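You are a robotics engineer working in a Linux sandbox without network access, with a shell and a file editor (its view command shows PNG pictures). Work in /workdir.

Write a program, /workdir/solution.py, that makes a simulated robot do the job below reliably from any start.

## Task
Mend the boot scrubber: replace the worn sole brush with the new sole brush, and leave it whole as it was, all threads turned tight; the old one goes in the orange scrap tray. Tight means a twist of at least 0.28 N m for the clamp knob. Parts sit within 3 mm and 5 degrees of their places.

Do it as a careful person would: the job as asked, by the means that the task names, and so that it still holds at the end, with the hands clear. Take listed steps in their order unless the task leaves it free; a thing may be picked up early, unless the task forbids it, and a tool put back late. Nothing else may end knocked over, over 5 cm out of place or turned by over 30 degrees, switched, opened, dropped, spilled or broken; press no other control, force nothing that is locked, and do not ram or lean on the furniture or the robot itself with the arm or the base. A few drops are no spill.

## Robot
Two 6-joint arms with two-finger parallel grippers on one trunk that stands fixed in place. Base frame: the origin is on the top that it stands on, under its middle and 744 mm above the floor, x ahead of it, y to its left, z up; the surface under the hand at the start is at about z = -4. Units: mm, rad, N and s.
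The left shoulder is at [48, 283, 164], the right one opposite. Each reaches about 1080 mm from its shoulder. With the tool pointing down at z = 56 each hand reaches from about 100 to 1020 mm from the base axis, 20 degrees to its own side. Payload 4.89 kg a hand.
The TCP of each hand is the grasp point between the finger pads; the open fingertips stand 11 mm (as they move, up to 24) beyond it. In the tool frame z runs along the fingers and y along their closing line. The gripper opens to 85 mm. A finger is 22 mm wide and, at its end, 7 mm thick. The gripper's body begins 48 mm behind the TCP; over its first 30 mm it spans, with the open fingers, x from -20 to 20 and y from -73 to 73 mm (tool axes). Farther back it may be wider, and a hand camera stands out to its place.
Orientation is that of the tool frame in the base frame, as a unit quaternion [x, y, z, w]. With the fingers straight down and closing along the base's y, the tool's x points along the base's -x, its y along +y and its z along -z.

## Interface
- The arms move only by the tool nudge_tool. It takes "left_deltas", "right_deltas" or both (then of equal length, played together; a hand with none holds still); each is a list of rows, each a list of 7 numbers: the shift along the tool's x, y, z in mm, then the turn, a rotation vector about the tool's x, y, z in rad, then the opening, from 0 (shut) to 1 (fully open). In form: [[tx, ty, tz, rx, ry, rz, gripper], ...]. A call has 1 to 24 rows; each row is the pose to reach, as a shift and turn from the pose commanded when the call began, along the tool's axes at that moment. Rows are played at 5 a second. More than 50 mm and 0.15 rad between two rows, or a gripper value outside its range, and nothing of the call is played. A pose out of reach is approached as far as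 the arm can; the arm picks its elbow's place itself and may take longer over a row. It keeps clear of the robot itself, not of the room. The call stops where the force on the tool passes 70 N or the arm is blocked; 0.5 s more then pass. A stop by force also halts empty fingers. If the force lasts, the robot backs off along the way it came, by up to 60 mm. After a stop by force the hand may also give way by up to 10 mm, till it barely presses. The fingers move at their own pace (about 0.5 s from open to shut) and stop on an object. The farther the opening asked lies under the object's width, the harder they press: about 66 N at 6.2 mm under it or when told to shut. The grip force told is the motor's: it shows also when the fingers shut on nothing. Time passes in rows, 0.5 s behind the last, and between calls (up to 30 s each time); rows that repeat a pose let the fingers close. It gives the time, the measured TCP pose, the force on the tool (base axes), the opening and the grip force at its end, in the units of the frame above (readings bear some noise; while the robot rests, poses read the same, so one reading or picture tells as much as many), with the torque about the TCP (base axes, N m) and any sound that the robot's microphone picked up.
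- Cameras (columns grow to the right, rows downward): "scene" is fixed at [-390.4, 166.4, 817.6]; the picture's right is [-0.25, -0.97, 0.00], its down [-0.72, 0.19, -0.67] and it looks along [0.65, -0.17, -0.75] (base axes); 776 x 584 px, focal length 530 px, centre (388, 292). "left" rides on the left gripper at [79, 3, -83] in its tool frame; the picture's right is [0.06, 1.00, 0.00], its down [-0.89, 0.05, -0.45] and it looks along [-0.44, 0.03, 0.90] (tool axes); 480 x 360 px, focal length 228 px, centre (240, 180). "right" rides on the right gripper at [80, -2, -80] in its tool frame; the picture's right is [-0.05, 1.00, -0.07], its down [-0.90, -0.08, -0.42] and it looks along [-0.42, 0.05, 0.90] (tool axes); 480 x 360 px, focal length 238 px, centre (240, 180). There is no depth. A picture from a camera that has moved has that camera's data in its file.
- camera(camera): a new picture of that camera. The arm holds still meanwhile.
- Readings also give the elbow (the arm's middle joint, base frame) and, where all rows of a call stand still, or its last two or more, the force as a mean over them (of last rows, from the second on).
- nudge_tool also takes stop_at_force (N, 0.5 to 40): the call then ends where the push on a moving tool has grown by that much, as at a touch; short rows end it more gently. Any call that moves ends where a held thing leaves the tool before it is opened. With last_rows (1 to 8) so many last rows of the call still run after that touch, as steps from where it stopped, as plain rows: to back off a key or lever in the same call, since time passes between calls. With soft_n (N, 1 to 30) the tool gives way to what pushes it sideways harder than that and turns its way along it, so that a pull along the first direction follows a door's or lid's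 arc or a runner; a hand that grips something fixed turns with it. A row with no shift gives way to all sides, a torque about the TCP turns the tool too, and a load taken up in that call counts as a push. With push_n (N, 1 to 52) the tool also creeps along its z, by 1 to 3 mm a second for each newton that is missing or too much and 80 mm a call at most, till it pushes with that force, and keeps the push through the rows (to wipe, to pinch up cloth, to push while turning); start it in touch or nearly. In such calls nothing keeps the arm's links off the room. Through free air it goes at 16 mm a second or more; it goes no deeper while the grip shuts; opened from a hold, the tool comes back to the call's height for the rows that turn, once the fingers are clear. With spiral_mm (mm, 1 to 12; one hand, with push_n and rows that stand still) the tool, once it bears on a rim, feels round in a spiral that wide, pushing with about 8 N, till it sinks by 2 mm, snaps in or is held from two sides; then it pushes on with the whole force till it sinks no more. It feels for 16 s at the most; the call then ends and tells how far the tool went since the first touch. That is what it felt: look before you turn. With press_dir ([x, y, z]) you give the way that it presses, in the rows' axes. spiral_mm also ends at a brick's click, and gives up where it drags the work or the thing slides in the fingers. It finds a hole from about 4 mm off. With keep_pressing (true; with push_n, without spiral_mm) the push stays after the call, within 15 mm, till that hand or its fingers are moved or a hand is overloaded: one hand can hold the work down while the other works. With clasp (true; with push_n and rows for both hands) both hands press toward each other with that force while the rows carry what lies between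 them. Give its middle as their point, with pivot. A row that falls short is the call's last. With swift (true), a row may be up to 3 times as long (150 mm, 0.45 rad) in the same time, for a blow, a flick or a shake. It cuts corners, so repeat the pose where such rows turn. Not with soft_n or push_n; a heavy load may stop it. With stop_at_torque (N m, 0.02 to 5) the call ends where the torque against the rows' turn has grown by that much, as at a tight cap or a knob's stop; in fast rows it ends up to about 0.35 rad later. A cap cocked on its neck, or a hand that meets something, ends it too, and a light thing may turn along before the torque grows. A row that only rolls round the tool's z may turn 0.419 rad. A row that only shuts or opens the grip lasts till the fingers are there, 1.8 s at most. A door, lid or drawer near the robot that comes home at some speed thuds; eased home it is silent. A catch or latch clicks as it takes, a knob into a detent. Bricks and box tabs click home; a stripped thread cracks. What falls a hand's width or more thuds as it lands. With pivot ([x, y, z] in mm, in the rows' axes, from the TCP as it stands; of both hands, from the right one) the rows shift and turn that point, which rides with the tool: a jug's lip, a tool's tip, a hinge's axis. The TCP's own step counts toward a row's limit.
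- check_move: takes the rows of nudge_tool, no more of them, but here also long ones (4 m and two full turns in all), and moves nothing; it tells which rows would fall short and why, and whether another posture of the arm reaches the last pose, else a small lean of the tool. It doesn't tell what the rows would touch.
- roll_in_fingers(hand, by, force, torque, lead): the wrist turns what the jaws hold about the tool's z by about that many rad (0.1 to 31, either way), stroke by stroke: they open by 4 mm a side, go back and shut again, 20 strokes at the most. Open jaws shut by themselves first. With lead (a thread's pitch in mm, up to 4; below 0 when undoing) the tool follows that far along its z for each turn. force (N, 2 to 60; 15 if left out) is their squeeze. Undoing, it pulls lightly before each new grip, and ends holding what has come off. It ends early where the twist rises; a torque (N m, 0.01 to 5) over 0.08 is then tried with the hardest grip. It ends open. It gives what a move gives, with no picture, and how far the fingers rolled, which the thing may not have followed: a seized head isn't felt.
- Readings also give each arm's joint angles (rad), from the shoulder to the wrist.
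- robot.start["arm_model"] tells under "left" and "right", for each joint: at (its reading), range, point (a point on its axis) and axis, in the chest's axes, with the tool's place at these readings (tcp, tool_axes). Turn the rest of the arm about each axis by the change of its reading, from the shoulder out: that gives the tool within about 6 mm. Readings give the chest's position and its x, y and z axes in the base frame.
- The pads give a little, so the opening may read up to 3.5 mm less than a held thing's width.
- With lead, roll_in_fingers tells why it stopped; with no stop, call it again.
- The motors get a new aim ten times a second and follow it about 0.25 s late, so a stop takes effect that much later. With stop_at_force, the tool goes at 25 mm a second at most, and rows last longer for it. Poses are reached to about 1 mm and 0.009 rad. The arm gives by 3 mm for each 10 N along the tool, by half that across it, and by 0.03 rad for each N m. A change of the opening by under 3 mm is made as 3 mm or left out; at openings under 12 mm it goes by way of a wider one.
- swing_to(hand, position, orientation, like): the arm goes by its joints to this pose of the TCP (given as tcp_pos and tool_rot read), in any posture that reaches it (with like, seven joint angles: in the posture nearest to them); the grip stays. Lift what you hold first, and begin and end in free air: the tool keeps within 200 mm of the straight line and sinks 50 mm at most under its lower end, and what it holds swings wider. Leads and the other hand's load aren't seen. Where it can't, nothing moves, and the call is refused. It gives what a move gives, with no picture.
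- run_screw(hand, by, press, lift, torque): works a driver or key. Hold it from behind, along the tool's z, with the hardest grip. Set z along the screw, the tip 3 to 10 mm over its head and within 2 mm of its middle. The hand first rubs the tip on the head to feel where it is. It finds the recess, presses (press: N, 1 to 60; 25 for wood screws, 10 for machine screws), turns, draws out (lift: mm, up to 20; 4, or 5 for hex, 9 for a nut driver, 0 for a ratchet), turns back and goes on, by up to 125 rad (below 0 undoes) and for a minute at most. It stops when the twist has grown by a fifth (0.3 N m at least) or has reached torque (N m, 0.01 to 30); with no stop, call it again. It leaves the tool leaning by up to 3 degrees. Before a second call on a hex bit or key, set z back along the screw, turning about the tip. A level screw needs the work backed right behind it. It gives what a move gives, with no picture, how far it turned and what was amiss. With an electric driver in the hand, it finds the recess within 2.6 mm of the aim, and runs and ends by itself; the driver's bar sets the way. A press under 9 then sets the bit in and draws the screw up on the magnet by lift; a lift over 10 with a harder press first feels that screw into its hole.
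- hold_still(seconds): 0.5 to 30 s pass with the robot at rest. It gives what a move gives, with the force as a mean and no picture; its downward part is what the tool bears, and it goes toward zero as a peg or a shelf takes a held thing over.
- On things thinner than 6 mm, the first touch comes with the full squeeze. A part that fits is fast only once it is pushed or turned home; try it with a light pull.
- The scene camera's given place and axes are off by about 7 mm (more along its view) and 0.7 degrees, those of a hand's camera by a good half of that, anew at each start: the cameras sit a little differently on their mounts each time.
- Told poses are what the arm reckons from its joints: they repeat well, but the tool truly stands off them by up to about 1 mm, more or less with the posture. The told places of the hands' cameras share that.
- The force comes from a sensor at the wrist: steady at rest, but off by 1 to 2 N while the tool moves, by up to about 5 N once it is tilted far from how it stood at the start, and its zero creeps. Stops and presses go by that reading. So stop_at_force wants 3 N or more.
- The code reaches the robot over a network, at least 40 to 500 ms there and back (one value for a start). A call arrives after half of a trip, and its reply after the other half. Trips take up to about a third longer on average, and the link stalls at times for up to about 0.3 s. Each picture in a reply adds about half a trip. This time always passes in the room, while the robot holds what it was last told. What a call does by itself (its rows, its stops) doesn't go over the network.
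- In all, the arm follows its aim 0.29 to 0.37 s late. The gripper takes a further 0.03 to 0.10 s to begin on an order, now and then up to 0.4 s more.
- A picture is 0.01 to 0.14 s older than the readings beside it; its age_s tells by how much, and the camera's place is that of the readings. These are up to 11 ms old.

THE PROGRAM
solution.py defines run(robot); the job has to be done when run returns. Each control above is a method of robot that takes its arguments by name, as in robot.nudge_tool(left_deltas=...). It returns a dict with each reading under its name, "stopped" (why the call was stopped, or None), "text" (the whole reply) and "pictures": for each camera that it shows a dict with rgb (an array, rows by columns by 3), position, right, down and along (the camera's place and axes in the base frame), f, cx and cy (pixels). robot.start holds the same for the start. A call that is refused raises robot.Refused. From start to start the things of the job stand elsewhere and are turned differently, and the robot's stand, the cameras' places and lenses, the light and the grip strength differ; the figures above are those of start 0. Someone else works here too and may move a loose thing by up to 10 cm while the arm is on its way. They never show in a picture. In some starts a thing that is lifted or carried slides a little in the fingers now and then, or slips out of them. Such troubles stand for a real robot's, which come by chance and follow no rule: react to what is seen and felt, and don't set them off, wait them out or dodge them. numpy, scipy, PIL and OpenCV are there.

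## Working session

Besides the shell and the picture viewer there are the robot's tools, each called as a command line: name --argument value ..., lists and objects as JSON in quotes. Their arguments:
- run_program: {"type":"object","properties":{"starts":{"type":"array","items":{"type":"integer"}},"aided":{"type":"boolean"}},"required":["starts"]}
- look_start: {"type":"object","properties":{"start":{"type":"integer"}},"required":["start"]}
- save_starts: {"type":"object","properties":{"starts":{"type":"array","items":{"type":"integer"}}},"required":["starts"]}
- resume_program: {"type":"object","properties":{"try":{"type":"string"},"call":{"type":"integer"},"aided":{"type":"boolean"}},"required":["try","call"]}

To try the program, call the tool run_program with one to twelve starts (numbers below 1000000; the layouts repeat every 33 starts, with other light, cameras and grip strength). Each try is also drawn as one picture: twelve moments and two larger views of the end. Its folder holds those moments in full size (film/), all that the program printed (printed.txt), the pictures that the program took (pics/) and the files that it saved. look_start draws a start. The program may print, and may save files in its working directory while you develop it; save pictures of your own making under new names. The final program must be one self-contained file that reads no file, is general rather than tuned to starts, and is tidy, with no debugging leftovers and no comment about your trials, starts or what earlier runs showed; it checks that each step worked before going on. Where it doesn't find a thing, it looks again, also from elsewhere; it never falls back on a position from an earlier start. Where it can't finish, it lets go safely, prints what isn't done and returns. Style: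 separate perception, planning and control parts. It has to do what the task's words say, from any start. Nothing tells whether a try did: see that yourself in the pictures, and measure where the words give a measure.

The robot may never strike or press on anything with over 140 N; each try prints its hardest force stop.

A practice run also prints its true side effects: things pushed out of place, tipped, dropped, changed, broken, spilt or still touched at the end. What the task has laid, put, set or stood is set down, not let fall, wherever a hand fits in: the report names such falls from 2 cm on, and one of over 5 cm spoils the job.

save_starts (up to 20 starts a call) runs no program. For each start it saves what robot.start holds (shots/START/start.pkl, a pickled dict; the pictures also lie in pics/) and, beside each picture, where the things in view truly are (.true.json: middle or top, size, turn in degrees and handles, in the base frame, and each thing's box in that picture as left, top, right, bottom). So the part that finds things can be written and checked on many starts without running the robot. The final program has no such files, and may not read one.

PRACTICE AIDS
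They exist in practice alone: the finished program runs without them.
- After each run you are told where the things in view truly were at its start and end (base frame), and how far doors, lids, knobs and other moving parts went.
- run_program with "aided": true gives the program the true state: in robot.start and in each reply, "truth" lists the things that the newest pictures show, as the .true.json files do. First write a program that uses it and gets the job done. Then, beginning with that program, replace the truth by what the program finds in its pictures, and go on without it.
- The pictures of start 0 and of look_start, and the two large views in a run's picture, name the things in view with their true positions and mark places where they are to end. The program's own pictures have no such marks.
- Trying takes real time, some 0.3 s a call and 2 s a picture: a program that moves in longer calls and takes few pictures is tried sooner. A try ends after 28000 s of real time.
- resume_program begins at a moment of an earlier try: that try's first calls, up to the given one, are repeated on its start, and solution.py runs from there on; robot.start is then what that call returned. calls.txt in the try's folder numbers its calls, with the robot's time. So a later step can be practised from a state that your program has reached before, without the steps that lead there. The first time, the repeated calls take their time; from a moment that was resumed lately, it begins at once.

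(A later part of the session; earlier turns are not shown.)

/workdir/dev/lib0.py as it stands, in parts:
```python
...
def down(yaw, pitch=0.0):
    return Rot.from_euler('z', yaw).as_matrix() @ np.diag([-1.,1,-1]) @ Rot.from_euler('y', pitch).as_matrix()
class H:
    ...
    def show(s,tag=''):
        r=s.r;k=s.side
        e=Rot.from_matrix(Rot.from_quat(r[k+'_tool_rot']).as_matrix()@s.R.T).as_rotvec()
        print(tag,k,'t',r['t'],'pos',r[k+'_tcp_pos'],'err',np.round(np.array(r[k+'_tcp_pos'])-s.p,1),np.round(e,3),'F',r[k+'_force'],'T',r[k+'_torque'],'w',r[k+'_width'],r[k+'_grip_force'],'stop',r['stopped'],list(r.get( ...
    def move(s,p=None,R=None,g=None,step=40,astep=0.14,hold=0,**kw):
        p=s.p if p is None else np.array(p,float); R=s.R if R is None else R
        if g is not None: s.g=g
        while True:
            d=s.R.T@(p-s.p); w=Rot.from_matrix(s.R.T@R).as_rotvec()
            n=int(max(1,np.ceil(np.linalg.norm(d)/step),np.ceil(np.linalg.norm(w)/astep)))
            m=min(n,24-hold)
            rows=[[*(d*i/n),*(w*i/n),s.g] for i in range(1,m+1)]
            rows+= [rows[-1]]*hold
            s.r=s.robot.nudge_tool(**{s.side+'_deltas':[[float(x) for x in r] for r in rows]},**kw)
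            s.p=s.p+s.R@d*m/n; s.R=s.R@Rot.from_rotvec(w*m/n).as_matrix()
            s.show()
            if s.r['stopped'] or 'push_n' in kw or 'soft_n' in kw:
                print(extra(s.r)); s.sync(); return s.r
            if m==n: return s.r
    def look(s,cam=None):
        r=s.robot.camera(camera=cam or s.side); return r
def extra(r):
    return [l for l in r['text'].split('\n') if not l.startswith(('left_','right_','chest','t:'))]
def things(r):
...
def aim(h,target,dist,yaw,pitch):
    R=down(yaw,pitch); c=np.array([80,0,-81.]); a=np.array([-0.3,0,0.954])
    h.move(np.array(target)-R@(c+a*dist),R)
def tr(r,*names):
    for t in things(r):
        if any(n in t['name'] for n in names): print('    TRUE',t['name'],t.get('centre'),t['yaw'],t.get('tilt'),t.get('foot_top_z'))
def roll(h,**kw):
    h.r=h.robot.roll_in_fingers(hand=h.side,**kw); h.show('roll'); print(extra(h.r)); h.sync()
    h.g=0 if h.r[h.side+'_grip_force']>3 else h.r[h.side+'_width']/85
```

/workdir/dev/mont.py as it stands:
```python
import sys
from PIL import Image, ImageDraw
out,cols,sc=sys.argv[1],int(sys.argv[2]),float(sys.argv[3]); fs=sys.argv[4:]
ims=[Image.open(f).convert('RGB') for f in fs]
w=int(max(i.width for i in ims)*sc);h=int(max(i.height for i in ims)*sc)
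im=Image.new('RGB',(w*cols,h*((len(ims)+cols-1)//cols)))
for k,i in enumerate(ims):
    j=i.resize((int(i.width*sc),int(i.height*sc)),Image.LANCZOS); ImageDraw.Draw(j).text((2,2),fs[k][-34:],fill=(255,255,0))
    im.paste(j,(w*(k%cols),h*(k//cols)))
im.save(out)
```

```bash
cd /workdir; d=$(ls -d runs/* | tail -1); cat $d/printed.txt | cut -c1-330
```

```text
 left t 2.2 pos [399.6, 400.0, 399.5] err [-0.4  0.  -0.5] [-0.004 -0.002  0.   ] F [0.0, -0.4, 0.1] T [0.08, 0.02, 0.01] w 85.1 0.1 stop None []
 right t 4.8 pos [254.6, -169.3, 249.5] err [-0.4 -0.3 -0.5] [-0.002  0.     0.003] F [-0.2, -0.4, 0.2] T [0.08, -0.03, 0.0] w 59.2 0.0 stop None []
 right t 6.2 pos [255.2, -169.6, 132.5] err [ 0.2 -0.6 -0.5] [-0.001  0.004  0.003] F [-0.3, 0.2, 0.2] T [-0.02, -0.04, 0.0] w 59.2 0.1 stop None []
 right t 8.0 pos [255.5, -168.7, 133.5] err [0.5 0.3 0.5] [0.002 0.002 0.01 ] F [1.5, 2.1, 1.7] T [0.04, -0.02, 0.28] w 40.7 84.3 stop None []
    TRUE clamp knob [311.0, 45.0, 125.0] 71.0 0 [112.0, 137.0]
    TRUE clamp knob [255.0, -169.0, 125.0] 101.0 0 [112.0, 137.0]
 right t 9.8 pos [254.9, -169.2, 132.7] err [-0.1 -0.2 -0.3] [ 0.002  0.002 -0.003] F [-0.2, 0.0, 0.1] T [0.02, -0.03, -0.01] w 47.4 0.1 stop None []
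roll right t 23.5 pos [254.8, -168.7, 133.9] err [-0.2  0.3  0.9] [ 0.004 -0.001 -0.248] F [-0.2, -0.2, 0.1] T [0.02, -0.03, -0.02] w 59.9 0.0 stop the twist at the wrist rose to the torque asked for []
['fingers rolled: 0.209', 'strokes: 2', 'stopped: the twist at the wrist rose to the torque asked for']
    TRUE clamp knob [311.0, 44.0, 125.0] 71.0 0 [112.0, 137.0]
    TRUE clamp knob [254.0, -169.0, 125.0] 85.0 0 [112.0, 137.0]
roll right t 51.0 pos [254.0, -169.0, 136.3] err [-0.8 -0.3  2.4] [0.012 0.006 3.14 ] F [0.0, -0.2, -0.5] T [0.03, 0.0, -0.02] w 59.9 0.2 stop None []
['fingers rolled: -6.283', 'strokes: 3']
    TRUE clamp knob [311.0, 44.0, 125.0] 71.0 0 [112.0, 137.0]
    TRUE clamp knob [254.0, -169.0, 126.0] 86.0 0 [113.0, 139.0]
roll right t 86.5 pos [254.3, -168.3, 139.3] err [0.3 0.7 3. ] [ 0.006 -0.021  0.002] F [0.1, -0.2, -0.1] T [0.02, 0.02, 0.0] w 59.9 0.1 stop None []
['fingers rolled: -6.283', 'strokes: 3']
    TRUE clamp knob [311.0, 44.0, 125.0] 71.0 0 [112.0, 137.0]
    TRUE clamp knob [254.0, -169.0, 127.0] 86.0 0 [115.0, 140.0]
roll right t 123.1 pos [253.2, -168.7, 141.6] err [-1.1 -0.4  2.3] [ 0.016  0.024 -0.009] F [0.0, -0.6, -0.1] T [0.1, -0.01, -0.02] w 59.9 0.0 stop None []
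['fingers rolled: -6.283', 'strokes: 3']
    TRUE clamp knob [311.0, 44.0, 125.0] 71.0 0 [112.0, 137.0]
    TRUE clamp knob [254.0, -169.0, 129.0] 86.0 0 [116.0, 141.0]
roll right t 161.0 pos [253.1, -168.9, 144.3] err [-0.1 -0.2  2.7] [-0.021 -0.002  0.003] F [0.0, -0.2, -0.3] T [0.03, 0.01, 0.0] w 59.9 0.1 stop None []
['fingers rolled: -6.283', 'strokes: 3']
    TRUE clamp knob [311.0, 44.0, 125.0] 71.0 0 [112.0, 137.0]
    TRUE clamp knob [253.0, -169.0, 130.0] 87.0 0 [117.0, 143.0]
roll right t 194.6 pos [253.0, -169.0, 152.1] err [-0.1 -0.1  7.8] [-0.    -0.015  0.002] F [0.4, -0.1, -1.0] T [0.02, 0.06, -0.01] w 40.7 84.1 stop it has come off its thread and is still held []
['fingers rolled: -6.283', 'strokes: 3', 'stopped: it has come off its thread and is still held']
    TRUE clamp knob [311.0, 44.0, 125.0] 71.0 0 [112.0, 137.0]
    TRUE clamp knob [253.0, -169.0, 136.0] 88.0 1 [123.0, 149.0]
 right t 195.8 pos [253.0, -169.2, 192.7] err [ 0.  -0.2  0.6] [-0.001  0.003 -0.   ] F [0.1, 0.1, -0.5] T [-0.01, 0.0, -0.03] w 40.7 84.1 stop None []
    TRUE clamp knob [311.0, 44.0, 125.0] 71.0 0 [112.0, 137.0]
    TRUE clamp knob [253.0, -169.0, 177.0] 88.0 1 [163.0, 190.0]
```

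```bash
cd /workdir; cat > dev/e3.py <<'E'
def run(robot):
    L=H(robot,'left'); R=H(robot,'right')
    y=np.radians(-15)
    R.move([200,-420,190],down(y)); R.look()
    R.move([230,-440,35]); R.move([230,-440,10],stop_at_force=4); R.move(g=0.8,hold=2); R.move([230,-440,80]); tr(R.look(),'knob')
    R.move([230,-440,190]); R.move([300,-180,180]); R.look()
    R.move([254,-169,170],g=1); R.look()
    R.move([254,-169,100],stop_at_force=10); R.move(g=0,hold=3); tr(R.look(),'side')
    R.move([254,-169,130],step=10); tr(R.look(),'side','base')
    R.move([254,-169,230],step=20); tr(R.look(),'side','base'); R.look('scene')
    R.move([400,-470,230]); R.move([400,-470,80]); R.move([400,-470,50],stop_at_force=6); R.move(g=1,hold=2); R.move([400,-470,150]); tr(R.look(),'side')
    R.move([460,-485,150]); R.look()
    R.move([400,-470,230]);
    R.move([320,-180,180]); R.look()
    R.move([220,-180,180]); R.look()
    aim(R,[254,-169,40],240,y+1.57,-0.4); R.look(); R.look('scene')
E
cat dev/lib0.py dev/e3.py > solution.py
```

```text
(no output)
```

resume_program --try "004_start1" --call 21 --aided true

```text
start 1: the program ran to its end; ended at 240 s after 36 calls; force stops 0; side effects: none; picture: runs/005_start1/film.png
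truly, at the start (base frame, mm): scrubber base middle [283.0, -62.0, 63.0], turned -105.0 degrees; new sole brush middle [320.0, -336.0, 17.0], turned -8.0 degrees; scraper frame middle [283.0, -62.0, 42.0], turned -105.0 degrees; side brush middle [306.0, 27.0, 69.0], turned -105.0 degrees; side brush middle [260.0, -150.0, 69.0], turned 75.0 degrees; clamp knob middle [311.0, 45.0, 125.0], turned 71.0 degrees; clamp knob middle [255.0, -169.0, 125.0], turned 100.0 degrees; worn sole brush middle [283.0, -62.0, 30.0], turned -105.0 degrees; orange scrap tray top [468.0, 198.0, 0.0], turned -92.0 degrees; scrubber leaflet middle [617.0, -165.0, 135.0], turned -94.0 degrees; scrap tray middle [468.0, 198.0, 13.0], turned -92.0 degrees
truly, at the end (base frame, mm): scrubber base middle [282.0, -62.0, 63.0], turned -105.0 degrees; new sole brush middle [321.0, -335.0, 17.0], turned -8.0 degrees; scraper frame middle [282.0, -63.0, 42.0], turned -105.0 degrees; side brush middle [307.0, 26.0, 69.0], turned -105.0 degrees; side brush middle [258.0, -150.0, 69.0], turned 74.0 degrees; clamp knob middle [311.0, 44.0, 125.0], turned 71.0 degrees; worn sole brush middle [282.0, -62.0, 30.0], turned -105.0 degrees; orange scrap tray top [468.0, 198.0, 0.0], turned -92.0 degrees; scrap tray middle [468.0, 198.0, 13.0], turned -92.0 degrees
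top None []
    TRUE side brush [307.0, 26.0, 69.0] -105.0 0 [27.0, 111.0]
    TRUE side brush [258.0, -150.0, 69.0] 74.0 0 [27.0, 111.0]
 right t 217.7 pos [12.4, -157.1, 306.5] err [-241.6   11.9  176.5] [-0.001  0.006  0.95 ] F [0.1, -0.2, -0.6] T [0.01, 0.0, 0.0] w 0.0 47.6 stop None []
    TRUE scrubber base [282.0, -62.0, 63.0] -105.0 0 [-4.0, 130.0]
    TRUE side brush [307.0, 26.0, 69.0] -105.0 0 [27.0, 111.0]
    TRUE side brush [258.0, -150.0, 69.0] 74.0 0 [27.0, 111.0]
 right t 219.6 pos [12.8, -156.8, 406.8] err [-241.2   12.2  176.8] [-0.001  0.006  0.95 ] F [0.3, -0.2, -0.4] T [0.02, 0.04, -0.02] w 0.0 47.8 stop None []
    TRUE scrubber base [282.0, -62.0, 63.0] -105.0 0 [-4.0, 130.0]
    TRUE side brush [307.0, 26.0, 69.0] -105.0 0 [27.0, 111.0]
    TRUE side brush [258.0, -150.0, 69.0] 74.0 0 [27.0, 111.0]
 right t 222.6 pos [342.9, -212.9, 405.9] err [-57.1 257.1 175.9] [0.001 0.008 0.95 ] F [-0.3, -0.2, -0.6] T [0.02, -0.05, -0.02] w 0.0 47.4 stop None []
 right t 224.2 pos [342.3, -213.0, 256.3] err [-57.7 257.  176.3] [-0.002  0.004  0.95 ] F [0.0, -0.2, 0.3] T [0.04, -0.01, 0.0] w 0.0 47.3 stop None []
 right t 226.2 pos [342.0, -213.0, 226.4] err [-58.  257.  176.4] [-0.002  0.004  0.95 ] F [0.1, -0.2, 0.4] T [0.03, 0.03, 0.0] w 0.0 47.2 stop None []
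 right t 228.2 pos [342.1, -213.0, 226.4] err [-57.9 257.  176.4] [-0.002  0.004  0.95 ] F [0.0, -0.3, 0.2] T [0.04, 0.01, 0.0] w 85.1 0.1 stop None []
 right t 229.6 pos [342.2, -213.3, 326.3] err [-57.8 256.7 176.3] [-0.002  0.004  0.95 ] F [0.0, -0.6, -0.9] T [0.1, 0.01, -0.02] w 85.1 0.0 stop None []
    TRUE side brush [307.0, 26.0, 69.0] -105.0 0 [27.0, 111.0]
    TRUE side brush [258.0, -150.0, 69.0] 74.0 0 [27.0, 111.0]
 right t 230.9 pos [389.1, -173.0, 325.8] err [-70.9 312.  175.8] [-0.003  0.007  0.95 ] F [-0.4, -0.5, 0.2] T [0.07, -0.07, -0.02] w 85.1 0.1 stop None []
 right t 232.5 pos [342.4, -213.1, 406.2] err [-57.6 256.9 176.2] [0.    0.002 0.95 ] F [0.7, -0.1, -0.2] T [0.01, 0.12, -0.03] w 85.1 0.0 stop None []
 right t 234.9 pos [59.6, -109.4, 356.6] err [-260.4   70.6  176.6] [-0.004  0.003  0.95 ] F [0.3, -0.2, -0.1] T [0.05, 0.06, -0.02] w 85.1 0.1 stop None []
 right t 236.5 pos [2.1, -190.7, 356.5] err [-217.9  -10.7  176.5] [0.    0.002 0.95 ] F [0.3, 0.1, -0.2] T [-0.02, 0.07, -0.01] w 85.1 0.0 stop None []
 right t 239.8 pos [44.3, -195.2, 356.2] err [-196.7   22.3  176.8] [0.001 0.    0.95 ] F [-0.6, -0.2, -0.2] T [0.04, -0.08, -0.03] w 85.1 0.0 stop None []
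```

```bash
cd /workdir; d=$(ls -d runs/* | tail -1); cat $d/printed.txt | cut -c1-330 | head -32; ls $d/pics | tr '\n' ' '; python3 dev/mont.py view/a.png 3 1.2 $(ls $d/pics/*right.png | tail -12)
```

```text
 right t 200.0 pos [218.0, -334.6, 190.6] err [18.  85.4  0.6] [ 0.   -0.    0.95] F [0.5, 0.2, -0.7] T [-0.02, 0.08, -0.01] w 40.7 84.4 stop None []
 right t 201.2 pos [218.4, -334.1, 187.4] err [-11.6 105.9 152.4] [ 0.    -0.     0.951] F [0.4, 0.0, -0.1] T [0.01, 0.06, 0.0] w 40.7 84.3 stop None []
 right t 202.2 pos [218.4, -334.1, 187.4] err [-11.6 105.9 177.4] [ 0.   -0.    0.95] F [0.3, 0.1, -0.4] T [0.0, 0.05, 0.01] w 40.7 84.5 stop None []
 right t 203.8 pos [219.5, -334.2, 187.2] err [-10.5 105.8 177.2] [-0.002 -0.002  0.947] F [3.9, -1.3, -0.7] T [0.01, -0.03, -0.08] w 68.1 0.0 stop None []
 right t 205.0 pos [219.1, -334.1, 257.1] err [-10.9 105.9 177.1] [-0.002  0.     0.95 ] F [0.3, -0.3, -0.5] T [0.04, 0.05, -0.02] w 68.1 0.1 stop None []
    TRUE clamp knob [161.0, -387.0, 9.0] 55.0 180 [-4.0, 22.0]
 right t 206.6 pos [219.2, -333.6, 366.9] err [-10.8 106.4 176.9] [ 0.    -0.     0.951] F [0.0, -0.6, -0.4] T [0.08, 0.01, -0.02] w 68.1 0.1 stop None []
 right t 208.8 pos [47.5, -125.8, 356.1] err [-252.5   54.2  176.1] [-0.006  0.005  0.95 ] F [0.0, -0.3, -0.2] T [0.06, 0.01, -0.01] w 68.1 0.0 stop None []
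 right t 210.1 pos [12.7, -157.0, 346.6] err [-241.3   12.   176.6] [-0.002  0.004  0.95 ] F [0.6, 0.1, 0.1] T [-0.03, 0.09, -0.02] w 85.1 0.1 stop None []
 right t 213.9 pos [12.8, -156.6, 276.4] err [-241.2   12.4  176.4] [-0.001  0.006  0.95 ] F [0.1, 0.0, 0.0] T [0.0, 0.0, 0.01] w 85.1 0.1 stop None []
 right t 216.1 pos [12.8, -156.7, 276.3] err [-241.2   12.3  176.3] [-0.001  0.006  0.95 ] F [0.2, -0.2, -0.1] T [0.02, 0.01, 0.01] w 0.0 47.6 stop None []
    TRUE side brush [307.0, 26.0, 69.0] -105.0 0 [27.0, 111.0]
    TRUE side brush [258.0, -150.0, 69.0] 74.0 0 [27.0, 111.0]
 right t 217.7 pos [12.4, -157.1, 306.5] err [-241.6   11.9  176.5] [-0.001  0.006  0.95 ] F [0.1, -0.2, -0.6] T [0.01, 0.0, 0.0] w 0.0 47.6 stop None []
    TRUE scrubber base [282.0, -62.0, 63.0] -105.0 0 [-4.0, 130.0]
    TRUE side brush [307.0, 26.0, 69.0] -105.0 0 [27.0, 111.0]
    TRUE side brush [258.0, -150.0, 69.0] 74.0 0 [27.0, 111.0]
 right t 219.6 pos [12.8, -156.8, 406.8] err [-241.2   12.2  176.8] [-0.001  0.006  0.95 ] F [0.3, -0.2, -0.4] T [0.02, 0.04, -0.02] w 0.0 47.8 stop None []
    TRUE scrubber base [282.0, -62.0, 63.0] -105.0 0 [-4.0, 130.0]
    TRUE side brush [307.0, 26.0, 69.0] -105.0 0 [27.0, 111.0]
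    TRUE side brush [258.0, -150.0, 69.0] 74.0 0 [27.0, 111.0]
 right t 222.6 pos [342.9, -212.9, 405.9] err [-57.1 257.1 175.9] [0.001 0.008 0.95 ] F [-0.3, -0.2, -0.6] T [0.02, -0.05, -0.02] w 0.0 47.4 stop None []
 right t 224.2 pos [342.3, -213.0, 256.3] err [-57.7 257.  176.3] [-0.002  0.004  0.95 ] F [0.0, -0.2, 0.3] T [0.04, -0.01, 0.0] w 0.0 47.3 stop None []
 right t 226.2 pos [342.0, -213.0, 226.4] err [-58.  257.  176.4] [-0.002  0.004  0.95 ] F [0.1, -0.2, 0.4] T [0.03, 0.03, 0.0] w 0.0 47.2 stop None []
 right t 228.2 pos [342.1, -213.0, 226.4] err [-57.9 257.  176.4] [-0.002  0.004  0.95 ] F [0.0, -0.3, 0.2] T [0.04, 0.01, 0.0] w 85.1 0.1 stop None []
 right t 229.6 pos [342.2, -213.3, 326.3] err [-57.8 256.7 176.3] [-0.002  0.004  0.95 ] F [0.0, -0.6, -0.9] T [0.1, 0.01, -0.02] w 85.1 0.0 stop None []
    TRUE side brush [307.0, 26.0, 69.0] -105.0 0 [27.0, 111.0]
    TRUE side brush [258.0, -150.0, 69.0] 74.0 0 [27.0, 111.0]
 right t 230.9 pos [389.1, -173.0, 325.8] err [-70.9 312.  175.8] [-0.003  0.007  0.95 ] F [-0.4, -0.5, 0.2] T [0.07, -0.07, -0.02] w 85.1 0.1 stop None []
 right t 232.5 pos [342.4, -213.1, 406.2] err [-57.6 256.9 176.2] [0.    0.002 0.95 ] F [0.7, -0.1, -0.2] T [0.01, 0.12, -0.03] w 85.1 0.0 stop None []
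 right t 234.9 pos [59.6, -109.4, 356.6] err [-260.4   70.6  176.6] [-0.004  0.003  0.95 ] F [0.3, -0.2, -0.1] T [0.05, 0.06, -0.02] w 85.1 0.1 stop None []
 right t 236.5 pos [2.1, -190.7, 356.5] err [-217.9  -10.7  176.5] [0.    0.002 0.95 ] F [0.3, 0.1, -0.2] T [-0.02, 0.07, -0.01] w 85.1 0.0 stop None []
029_scene.json 029_scene.png 031_right.json 031_right.png 036_right.json 036_right.png 040_right.json 040_right.png 042_right.json 042_right.png 045_right.json 045_right.png 048_right.json 048_right.png 050_right.json 050_right.png 051_scene.json 051_scene.png 057_right.json 057_right.png 059_right.json 059_right.png 063_right.json 063_right.png 065_right.json 065_right.png 067_right.json 067_right.png 068_scene.json 068_scene.png 
```

View /workdir/view/a.png

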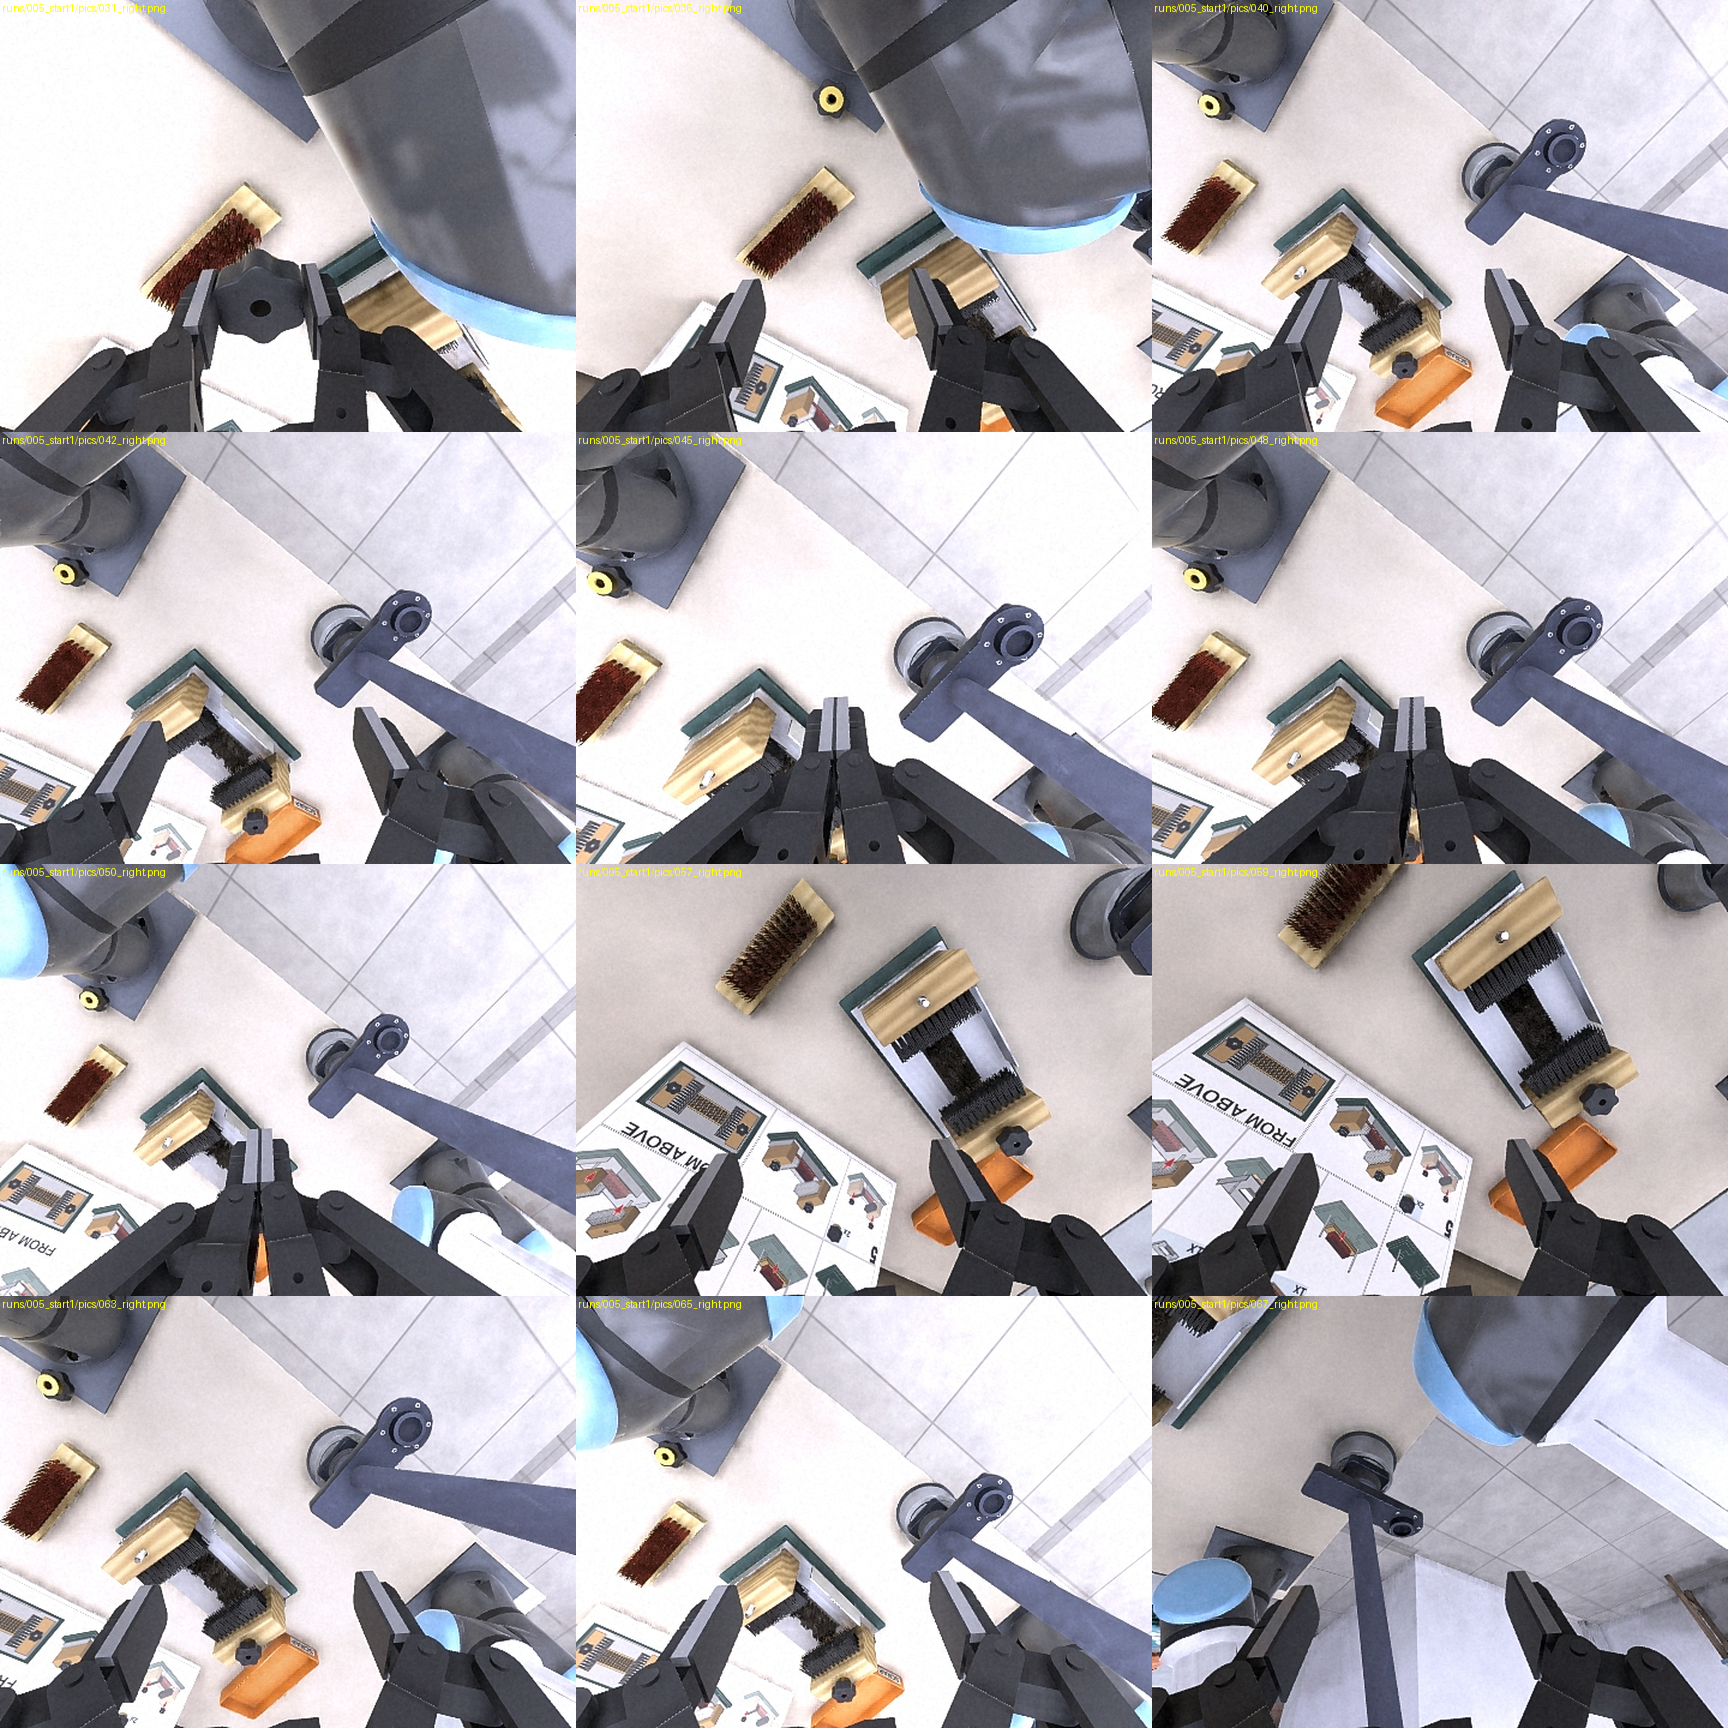

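```bash
cd /workdir
python3 - <<'E'
s=open('dev/lib0.py').read()
s=s.replace("            if m==n: return s.r","            if np.linalg.norm(np.array(s.r[s.side+'_tcp_pos'])-s.p)>8: print(extra(s.r)); raise RuntimeError('short')\n            if m==n: return s.r")
s=s.replace("    def look(s","""    def check(s,p,R):
        d=s.R.T@(np.array(p)-s.p); w=Rot.from_matrix(s.R.T@R).as_rotvec()
        r=s.robot.check_move(**{s.side+'_deltas':[[*map(float,d),*map(float,w),s.g]]}); print('CHECK',p,{k:v for k,v in r.items() if k!='truth'}); return r
    def look(s""").replace(",'stop',r['stopped'],list(r.get('pictures') or []))",",r['stopped'] or '')")
open('dev/lib0.py','w').write(s)
E
cat > dev/e3.py <<'E'
def run(robot):
    L=H(robot,'left'); R=H(robot,'right')
    y=np.radians(-15)
    R.check([200,-420,190],down(y)); R.check([300,-420,190],down(y)); R.check([0,0,190],down(y));R.check([400,330,400],down(y))
    R.move([330,-440,190],down(y)); R.look()
    R.move([330,-440,35]); R.move([330,-440,10],stop_at_force=4); R.move(g=0.8,hold=2); R.move([330,-440,80]); tr(R.look(),'knob')
    R.move([330,-440,190]); R.move([300,-180,180]); R.look()
    R.move([254,-169,170],g=1)
    R.move([254,-169,100],stop_at_force=10); R.move(g=0,hold=3); tr(R.look(),'side')
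    R.move([254,-169,130],step=10)
    R.move([254,-169,230],step=20); tr(R.look(),'side','base'); R.look('scene')
    R.move([430,-490,230]); R.move([430,-490,80]); R.move([430,-490,50],stop_at_force=6); R.move(g=1,hold=2); R.move([430,-490,150]); tr(R.look(),'side')
    R.move([490,-505,150]); R.look()
    R.move([400,-470,230]);
    R.move([320,-180,180]); R.look()
    R.move([220,-180,180]); R.look()
    aim(R,[254,-169,40],280,y+1.57,-0.3); R.look(); R.look('scene')
E
cat dev/lib0.py dev/e3.py > solution.py
```

```text
(no output)
```

resume_program --try "004_start1" --call 21 --aided true

```text
start 1: the program crashed; ended at 219 s after 17 calls; force stops 0; side effects: bs side1 is still touched; picture: runs/006_start1/film.png
truly, at the start (base frame, mm): scrubber base middle [283.0, -62.0, 63.0], turned -105.0 degrees; new sole brush middle [320.0, -336.0, 17.0], turned -8.0 degrees; scraper frame middle [283.0, -62.0, 42.0], turned -105.0 degrees; side brush middle [306.0, 27.0, 69.0], turned -105.0 degrees; side brush middle [260.0, -150.0, 69.0], turned 75.0 degrees; clamp knob middle [311.0, 45.0, 125.0], turned 71.0 degrees; clamp knob middle [255.0, -169.0, 125.0], turned 100.0 degrees; worn sole brush middle [283.0, -62.0, 30.0], turned -105.0 degrees; orange scrap tray top [468.0, 198.0, 0.0], turned -92.0 degrees; scrubber leaflet middle [617.0, -165.0, 135.0], turned -94.0 degrees; scrap tray middle [468.0, 198.0, 13.0], turned -92.0 degrees
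truly, at the end (base frame, mm): scrubber base middle [282.0, -62.0, 63.0], turned -105.0 degrees; new sole brush middle [320.0, -336.0, 17.0], turned -8.0 degrees; scraper frame middle [282.0, -63.0, 42.0], turned -105.0 degrees; side brush middle [306.0, 25.0, 69.0], turned -105.0 degrees; side brush middle [259.0, -150.0, 69.0], turned 75.0 degrees; clamp knob middle [331.0, -440.0, 9.0], turned -73.0 degrees; worn sole brush middle [282.0, -62.0, 30.0], turned -105.0 degrees; orange scrap tray top [468.0, 198.0, 0.0], turned -92.0 degrees; scrubber leaflet middle [617.0, -165.0, 135.0], turned -94.0 degrees; scrap tray middle [468.0, 198.0, 13.0], turned -92.0 degrees
 pose now lies on the row's line, as far along as the tool got
["right joints allow a turn about the tool's z of: [3.316, -2.618]", "stopped in row 1 (right hand): the force on the tool changed by as much as was asked; the commanded pose now lies on the row's line, as far along as the tool got"]
 right t 206.5 pos [330.2, -439.8, 25.2] err [-0.1  0.  -0.1] [0. 0. 0.] F [0.3, -0.4, 0.4] T [0.06, 0.05, 0.01] w 68.1 0.1 
 right t 207.7 pos [329.3, -440.0, 79.8] err [-0.7  0.  -0.2] [-0.    -0.002  0.   ] F [0.1, -0.5, -0.2] T [0.07, 0.02, -0.01] w 68.1 0.1 
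    TRUE clamp knob [331.0, -440.0, 9.0] -73.0 0 [-4.0, 22.0]
 right t 209.2 pos [329.3, -439.8, 189.7] err [-0.7  0.2 -0.3] [-0.    -0.002  0.   ] F [-0.1, -0.2, -0.6] T [0.04, -0.01, -0.02] w 68.1 0.0 
 right t 211.4 pos [299.4, -179.9, 179.3] err [-0.6  0.1 -0.7] [-0.004 -0.001  0.   ] F [0.2, -0.1, 0.2] T [0.02, 0.02, 0.0] w 68.1 0.0 
 right t 212.8 pos [254.6, -168.8, 169.8] err [ 0.6  0.2 -0.2] [-0.    -0.002  0.002] F [0.2, -0.2, 0.2] T [0.06, 0.04, -0.01] w 85.1 0.0 
 right t 216.8 pos [254.6, -168.3, 104.4] err [0.6 0.7 4.4] [ 0.014 -0.004  0.002] F [0.7, -1.2, 2.9] T [0.19, -0.05, -0.04] w 85.1 1.0 stopped in row 2 (right hand): the force on the tool changed by as much as was asked; the commanded pose now lies on the row's line, as far along as the tool got
["right joints allow a turn about the tool's z of: [2.269, -3.665]", "stopped in row 2 (right hand): the force on the tool changed by as much as was asked; the commanded pose now lies on the row's line, as far along as the tool got"]
 right t 218.8 pos [255.1, -168.9, 115.8] err [ 0.5 -0.6 11.4] [ 0.017 -0.006 -0.002] F [-7.2, -5.8, 33.9] T [0.69, 0.13, 0.1] w 40.3 82.5 
["right joints allow a turn about the tool's z of: [2.269, -3.665]"]
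Traceback (most recent call last):
  File "solution.py", line 58, in run
    R.move([254,-169,100],stop_at_force=10); R.move(g=0,hold=3); tr(R.look(),'side')
                                             ~~~~~~^^^^^^^^^^^^
  File "solution.py", line 29, in move
    if np.linalg.norm(np.array(s.r[s.side+'_tcp_pos'])-s.p)>8: print(extra(s.r)); raise RuntimeError('short')
                                                                                  ^^^^^^^^^^^^^^^^^^^^^^^^^^^
RuntimeError: short
```

```bash
cd /workdir; d=$(ls -d runs/* | tail -1); cat $d/printed.txt | cut -c1-600 | head -22;  python3 dev/mont.py view/a.png 3 1.3 $(ls $d/pics/*right.png | tail -9)
```

```text
CHECK [200, -420, 190] {'stopped': None, 'text': "right hand would fall short: row 1 (row 1: the arm would meet the robot's body; short by 87.0 mm and 0.96 rad; no clear posture reaches the last pose from here; it does with the tool turned by [-0.244, 0.07, 0.0] rad about the base axes)", 'right hand would fall short': "row 1 (row 1: the arm would meet the robot's body; short by 87.0 mm and 0.96 rad; no clear posture reaches the last pose from here; it does with the tool turned by [-0.244, 0.07, 0.0] rad about the base axes)", 'pictures': {}}
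CHECK [300, -420, 190] {'stopped': None, 'text': 'every row is in reach', 'every row is in reach': '', 'pictures': {}}
CHECK [0, 0, 190] {'stopped': None, 'text': "right hand would fall short: row 1 (row 1: the arm would meet the robot's body; short by 42.0 mm and 0.384 rad; no clear posture reaches the last pose from here)", 'right hand would fall short': "row 1 (row 1: the arm would meet the robot's body; short by 42.0 mm and 0.384 rad; no clear posture reaches the last pose from here)", 'pictures': {}}
CHECK [400, 330, 400] {'stopped': None, 'text': 'right hand would fall short: row 1 (row 1: joint 3 at its end (1 is at the shoulder); short by 41.0 mm and 0.192 rad; no clear posture reaches the last pose from here; it does with the tool turned by [0.506, -0.14, 0.0] rad about the base axes)', 'right hand would fall short': 'row 1 (row 1: joint 3 at its end (1 is at the shoulder); short by 41.0 mm and 0.192 rad; no clear posture reaches the last pose from here; it does with the tool turned by [0.506, -0.14, 0.0] rad about the base axes)', 'pictures': {}}
 right t 201.6 pos [330.1, -439.6, 189.5] err [ 0.1  0.4 -0.5] [ 0.    -0.     0.001] F [0.2, 0.0, 0.1] T [0.0, 0.04, -0.01] w 40.7 84.4 
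 right t 203.4 pos [330.0, -439.7, 35.1] err [0.  0.3 0.1] [ 0.    -0.     0.001] F [0.1, 0.0, -0.3] T [0.01, 0.01, 0.0] w 40.7 84.4 
 right t 204.9 pos [330.3, -439.8, 25.3] err [ 0.3  0.2 15.3] [ 0.    -0.     0.001] F [0.1, -0.5, 1.6] T [0.03, -0.01, 0.01] w 40.7 84.6 stopped in row 1 (right hand): the force on the tool changed by as much as was asked; the commanded pose now lies on the row's line, as far along as the tool got
["right joints allow a turn about the tool's z of: [3.316, -2.618]", "stopped in row 1 (right hand): the force on the tool changed by as much as was asked; the commanded pose now lies on the row's line, as far along as the tool got"]
 right t 206.5 pos [330.2, -439.8, 25.2] err [-0.1  0.  -0.1] [0. 0. 0.] F [0.3, -0.4, 0.4] T [0.06, 0.05, 0.01] w 68.1 0.1 
 right t 207.7 pos [329.3, -440.0, 79.8] err [-0.7  0.  -0.2] [-0.    -0.002  0.   ] F [0.1, -0.5, -0.2] T [0.07, 0.02, -0.01] w 68.1 0.1 
    TRUE clamp knob [331.0, -440.0, 9.0] -73.0 0 [-4.0, 22.0]
 right t 209.2 pos [329.3, -439.8, 189.7] err [-0.7  0.2 -0.3] [-0.    -0.002  0.   ] F [-0.1, -0.2, -0.6] T [0.04, -0.01, -0.02] w 68.1 0.0 
 right t 211.4 pos [299.4, -179.9, 179.3] err [-0.6  0.1 -0.7] [-0.004 -0.001  0.   ] F [0.2, -0.1, 0.2] T [0.02, 0.02, 0.0] w 68.1 0.0 
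 right t 212.8 pos [254.6, -168.8, 169.8] err [ 0.6  0.2 -0.2] [-0.    -0.002  0.002] F [0.2, -0.2, 0.2] T [0.06, 0.04, -0.01] w 85.1 0.0 
 right t 216.8 pos [254.6, -168.3, 104.4] err [0.6 0.7 4.4] [ 0.014 -0.004  0.002] F [0.7, -1.2, 2.9] T [0.19, -0.05, -0.04] w 85.1 1.0 stopped in row 2 (right hand): the force on the tool changed by as much as was asked; the commanded pose now lies on the row's line, as far along as the tool got
["right joints allow a turn about the tool's z of: [2.269, -3.665]", "stopped in row 2 (right hand): the force on the tool changed by as much as was asked; the commanded pose now lies on the row's line, as far along as the tool got"]
 right t 218.8 pos [255.1, -168.9, 115.8] err [ 0.5 -0.6 11.4] [ 0.017 -0.006 -0.002] F [-7.2, -5.8, 33.9] T [0.69, 0.13, 0.1] w 40.3 82.5 
["right joints allow a turn about the tool's z of: [2.269, -3.665]"]
Traceback (most recent call last):
```

View /workdir/view/a.png

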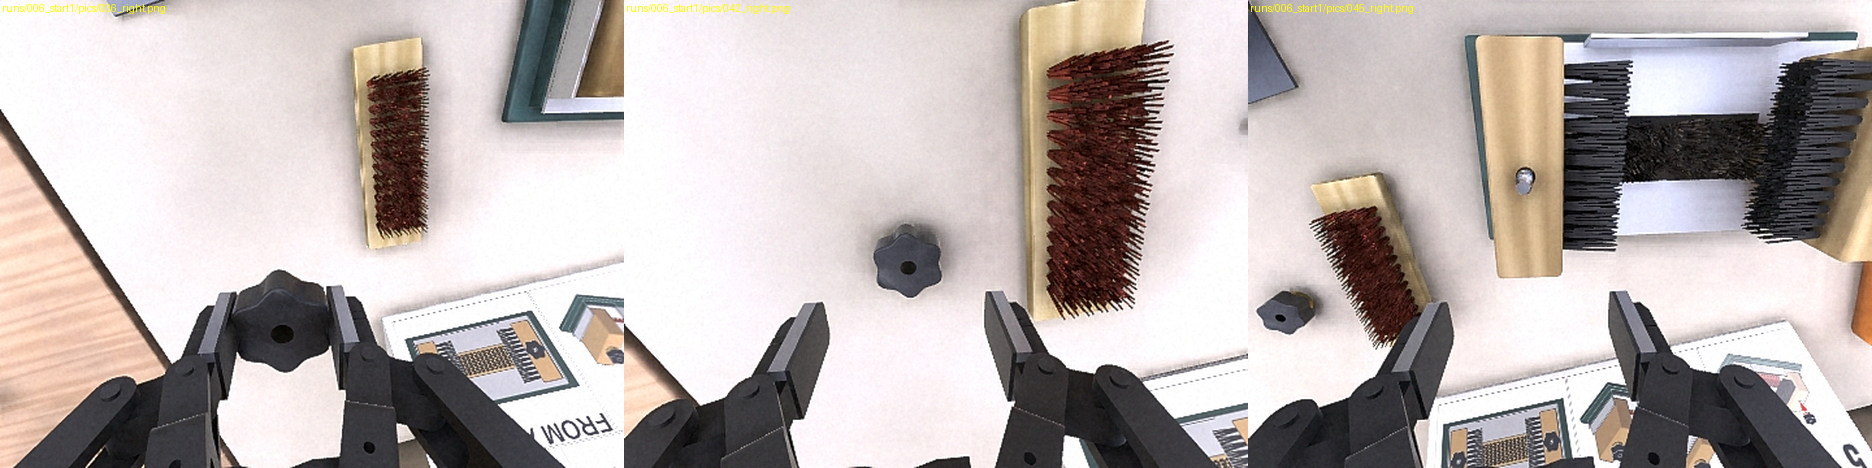

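```bash
cd /workdir
sed -i "s/,r\['stopped'\] or '')/,(r['stopped'] or '')[:60])/; s/if not l.startswith(('left_','right_','chest','t:'))/if not l.startswith(('left_','right_','chest','t:')) and 'joints allow' not in l and 'changed by as much' not in l/" dev/lib0.py
cat > dev/e3.py <<'E'
def run(robot):
    L=H(robot,'left'); R=H(robot,'right')
    y=np.radians(-15)
    R.move([253.5,-169,120]); R.move(g=0,hold=3); tr(R.look(),'side')
    R.move([253.5,-169,150],step=10)
    R.move([253.5,-169,250],step=20); tr(R.look(),'side','base'); R.look('scene')
    R.move([430,-490,250]); R.move([430,-490,100]); R.move([430,-490,50],stop_at_force=6); R.move(g=1,hold=2); R.move([430,-490,150]); tr(R.look(),'side')
    R.move([490,-505,150]); R.look()
    R.move([400,-470,230]);
    R.move([320,-180,180]); R.look()
    R.move([220,-180,180]); R.look()
    R.move([400,-400,300]); 
    L.move([311,44,250],down(y),g=0.7)
    L.move([311,44,143]); 
    roll(L,by=-31,force=30,lead=-1.25); tr(L.look(),'knob')
    if L.g: roll(L,by=-31,force=30,lead=-1.25); tr(L.look(),'knob')
    L.move(L.p+[0,0,40]); L.move([330,330,190],down(y)); L.move([330,330,40]); L.move([330,330,10],stop_at_force=4); L.move(g=0.8,hold=2); L.move([330,330,190])
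    L.move([311,44,190]); L.move([311,44,120]); L.move(g=0,hold=3);  L.move([311,44,250],step=20); 
    L.move([300,220,250]); L.move([300,220,100]); L.move([300,220,50],stop_at_force=6); L.move(g=1,hold=2); L.move([300,220,250]); tr(L.look(),'side','base','frame')
    L.move([400,400,400]); L.look('scene')
    c=np.array([283,-62,30.])
    aim(R,c,240,y,0.3); R.look()
    aim(R,c,260,y,-0.3); R.look()
    aim(R,c,270,y+1.57,0); R.look()
    aim(R,c,260,y+2.6,-0.1); R.look()
    aim(R,c,270,y,0);
E
cat dev/lib0.py dev/e3.py > solution.py; cat runs/006_start1/calls.txt | tail -4
```

```text
35 211.6 s camera
36 212.8 s nudge_tool
37 216.8 s nudge_tool
38 218.8 s nudge_tool
```

resume_program --try "006_start1" --call 36 --aided true

```text
start 1: the program crashed; ended at 400 s after 38 calls; force stops 0; side effects: bs side0 is still touched; bs knob0 is still touched; picture: runs/007_start1/film.png
truly, at the start (base frame, mm): scrubber base middle [283.0, -62.0, 63.0], turned -105.0 degrees; new sole brush middle [320.0, -336.0, 17.0], turned -8.0 degrees; scraper frame middle [283.0, -62.0, 42.0], turned -105.0 degrees; side brush middle [306.0, 27.0, 69.0], turned -105.0 degrees; side brush middle [260.0, -150.0, 69.0], turned 75.0 degrees; clamp knob middle [311.0, 45.0, 125.0], turned 71.0 degrees; clamp knob middle [255.0, -169.0, 125.0], turned 100.0 degrees; worn sole brush middle [283.0, -62.0, 30.0], turned -105.0 degrees; orange scrap tray top [468.0, 198.0, 0.0], turned -92.0 degrees; scrubber leaflet middle [617.0, -165.0, 135.0], turned -94.0 degrees; scrap tray middle [468.0, 198.0, 13.0], turned -92.0 degrees
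truly, at the end (base frame, mm): scrubber base middle [281.0, 147.0, 131.0], turned -105.0 degrees; new sole brush middle [320.0, -336.0, 17.0], turned -8.0 degrees; scraper frame middle [283.0, 153.0, 111.0], turned -105.0 degrees; side brush middle [301.0, 223.0, 176.0], turned -106.0 degrees; side brush middle [434.0, -472.0, 38.0], turned 74.0 degrees; clamp knob middle [301.0, 222.0, 235.0], turned -154.0 degrees; clamp knob middle [331.0, -440.0, 9.0], turned -73.0 degrees; worn sole brush middle [284.0, 158.0, 100.0], turned -105.0 degrees; orange scrap tray top [468.0, 198.0, 0.0], turned -92.0 degrees; scrap tray middle [468.0, 198.0, 13.0], turned -92.0 degrees; scrubber leaflet middle [617.0, -165.0, 135.0], turned -94.0 degrees
0, 9.0] -73.0 0 [-4.0, 22.0]
 left t 378.3 pos [310.7, 44.7, 189.3] err [ 0.   0.1 -0.5] [0. 0. 0.] F [0.2, 0.3, -0.2] T [-0.05, 0.05, 0.01] w 60.3 0.0 
 left t 382.5 pos [329.4, 329.6, 189.4] err [-0.6 -0.4 -0.6] [-0.006 -0.001  0.001] F [0.1, -0.4, -0.1] T [0.04, 0.02, -0.01] w 60.3 0.0 
 left t 384.1 pos [329.8, 329.8, 40.5] err [-0.2 -0.2  0.5] [-0.004  0.001  0.001] F [0.1, -0.3, 0.2] T [0.05, 0.02, 0.03] w 60.3 0.1 
 left t 386.2 pos [329.8, 329.7, 15.3] err [-0.2 -0.3  5.3] [-0.002  0.     0.003] F [0.0, -0.7, 1.8] T [0.03, 0.06, 0.05] w 60.3 0.1 stopped in row 1 (left hand): the force on the tool changed 
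[]
 left t 388.0 pos [329.8, 329.8, 15.3] err [0.  0.1 0. ] [-0.002  0.    -0.   ] F [0.1, 0.3, 0.1] T [-0.04, 0.05, 0.04] w 68.5 0.0 
 left t 389.8 pos [330.3, 330.0, 189.2] err [ 0.3  0.  -0.8] [-0.    -0.002  0.   ] F [0.3, 0.2, -0.1] T [-0.01, 0.05, 0.02] w 68.5 0.1 
 left t 392.2 pos [309.9, 44.0, 188.9] err [-1.1  0.  -1.1] [ 0.002 -0.     0.   ] F [0.2, -0.1, -0.2] T [0.01, 0.08, 0.02] w 68.5 0.0 
 left t 393.4 pos [309.7, 43.9, 119.7] err [-1.3 -0.1 -0.3] [-0.002  0.    -0.   ] F [0.0, -0.2, 0.6] T [0.04, 0.02, 0.04] w 68.5 0.1 
 left t 395.4 pos [309.9, 44.4, 119.9] err [-1.1  0.4 -0.1] [0. 0. 0.] F [0.2, -0.2, 0.3] T [0.07, 0.03, 0.05] w 40.0 84.2 
 left t 398.0 pos [308.4, 47.1, 206.6] err [ -2.6   3.1 -43.4] [ 0.166 -0.028 -0.009] F [1.0, 0.6, -51.4] T [2.27, -0.2, 0.14] w 42.2 84.8 stopped in row 7 (left hand): the held thing left the tool; 
['stopped in row 7 (left hand): the held thing left the tool; the commanded pose is now the measured one']
 left t 399.8 pos [300.2, 222.6, 237.1] err [  0.2   2.6 -12.9] [ 0.031 -0.014 -0.001] F [0.4, 0.4, -58.4] T [3.0, -0.71, 0.02] w 43.3 85.2 
[]
Traceback (most recent call last):
  File "solution.py", line 68, in run
    L.move([300,220,250]); L.move([300,220,100]); L.move([300,220,50],stop_at_force=6); L.move(g=1,hold=2); L.move([300,220,250]); tr(L.look(),'side','base','frame')
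    ~~~~~~^^^^^^^^^^^^^^^
  File "solution.py", line 29, in move
    if np.linalg.norm(np.array(s.r[s.side+'_tcp_pos'])-s.p)>8: print(extra(s.r)); raise RuntimeError('short')
                                                                                  ^^^^^^^^^^^^^^^^^^^^^^^^^^^
RuntimeError: short
```

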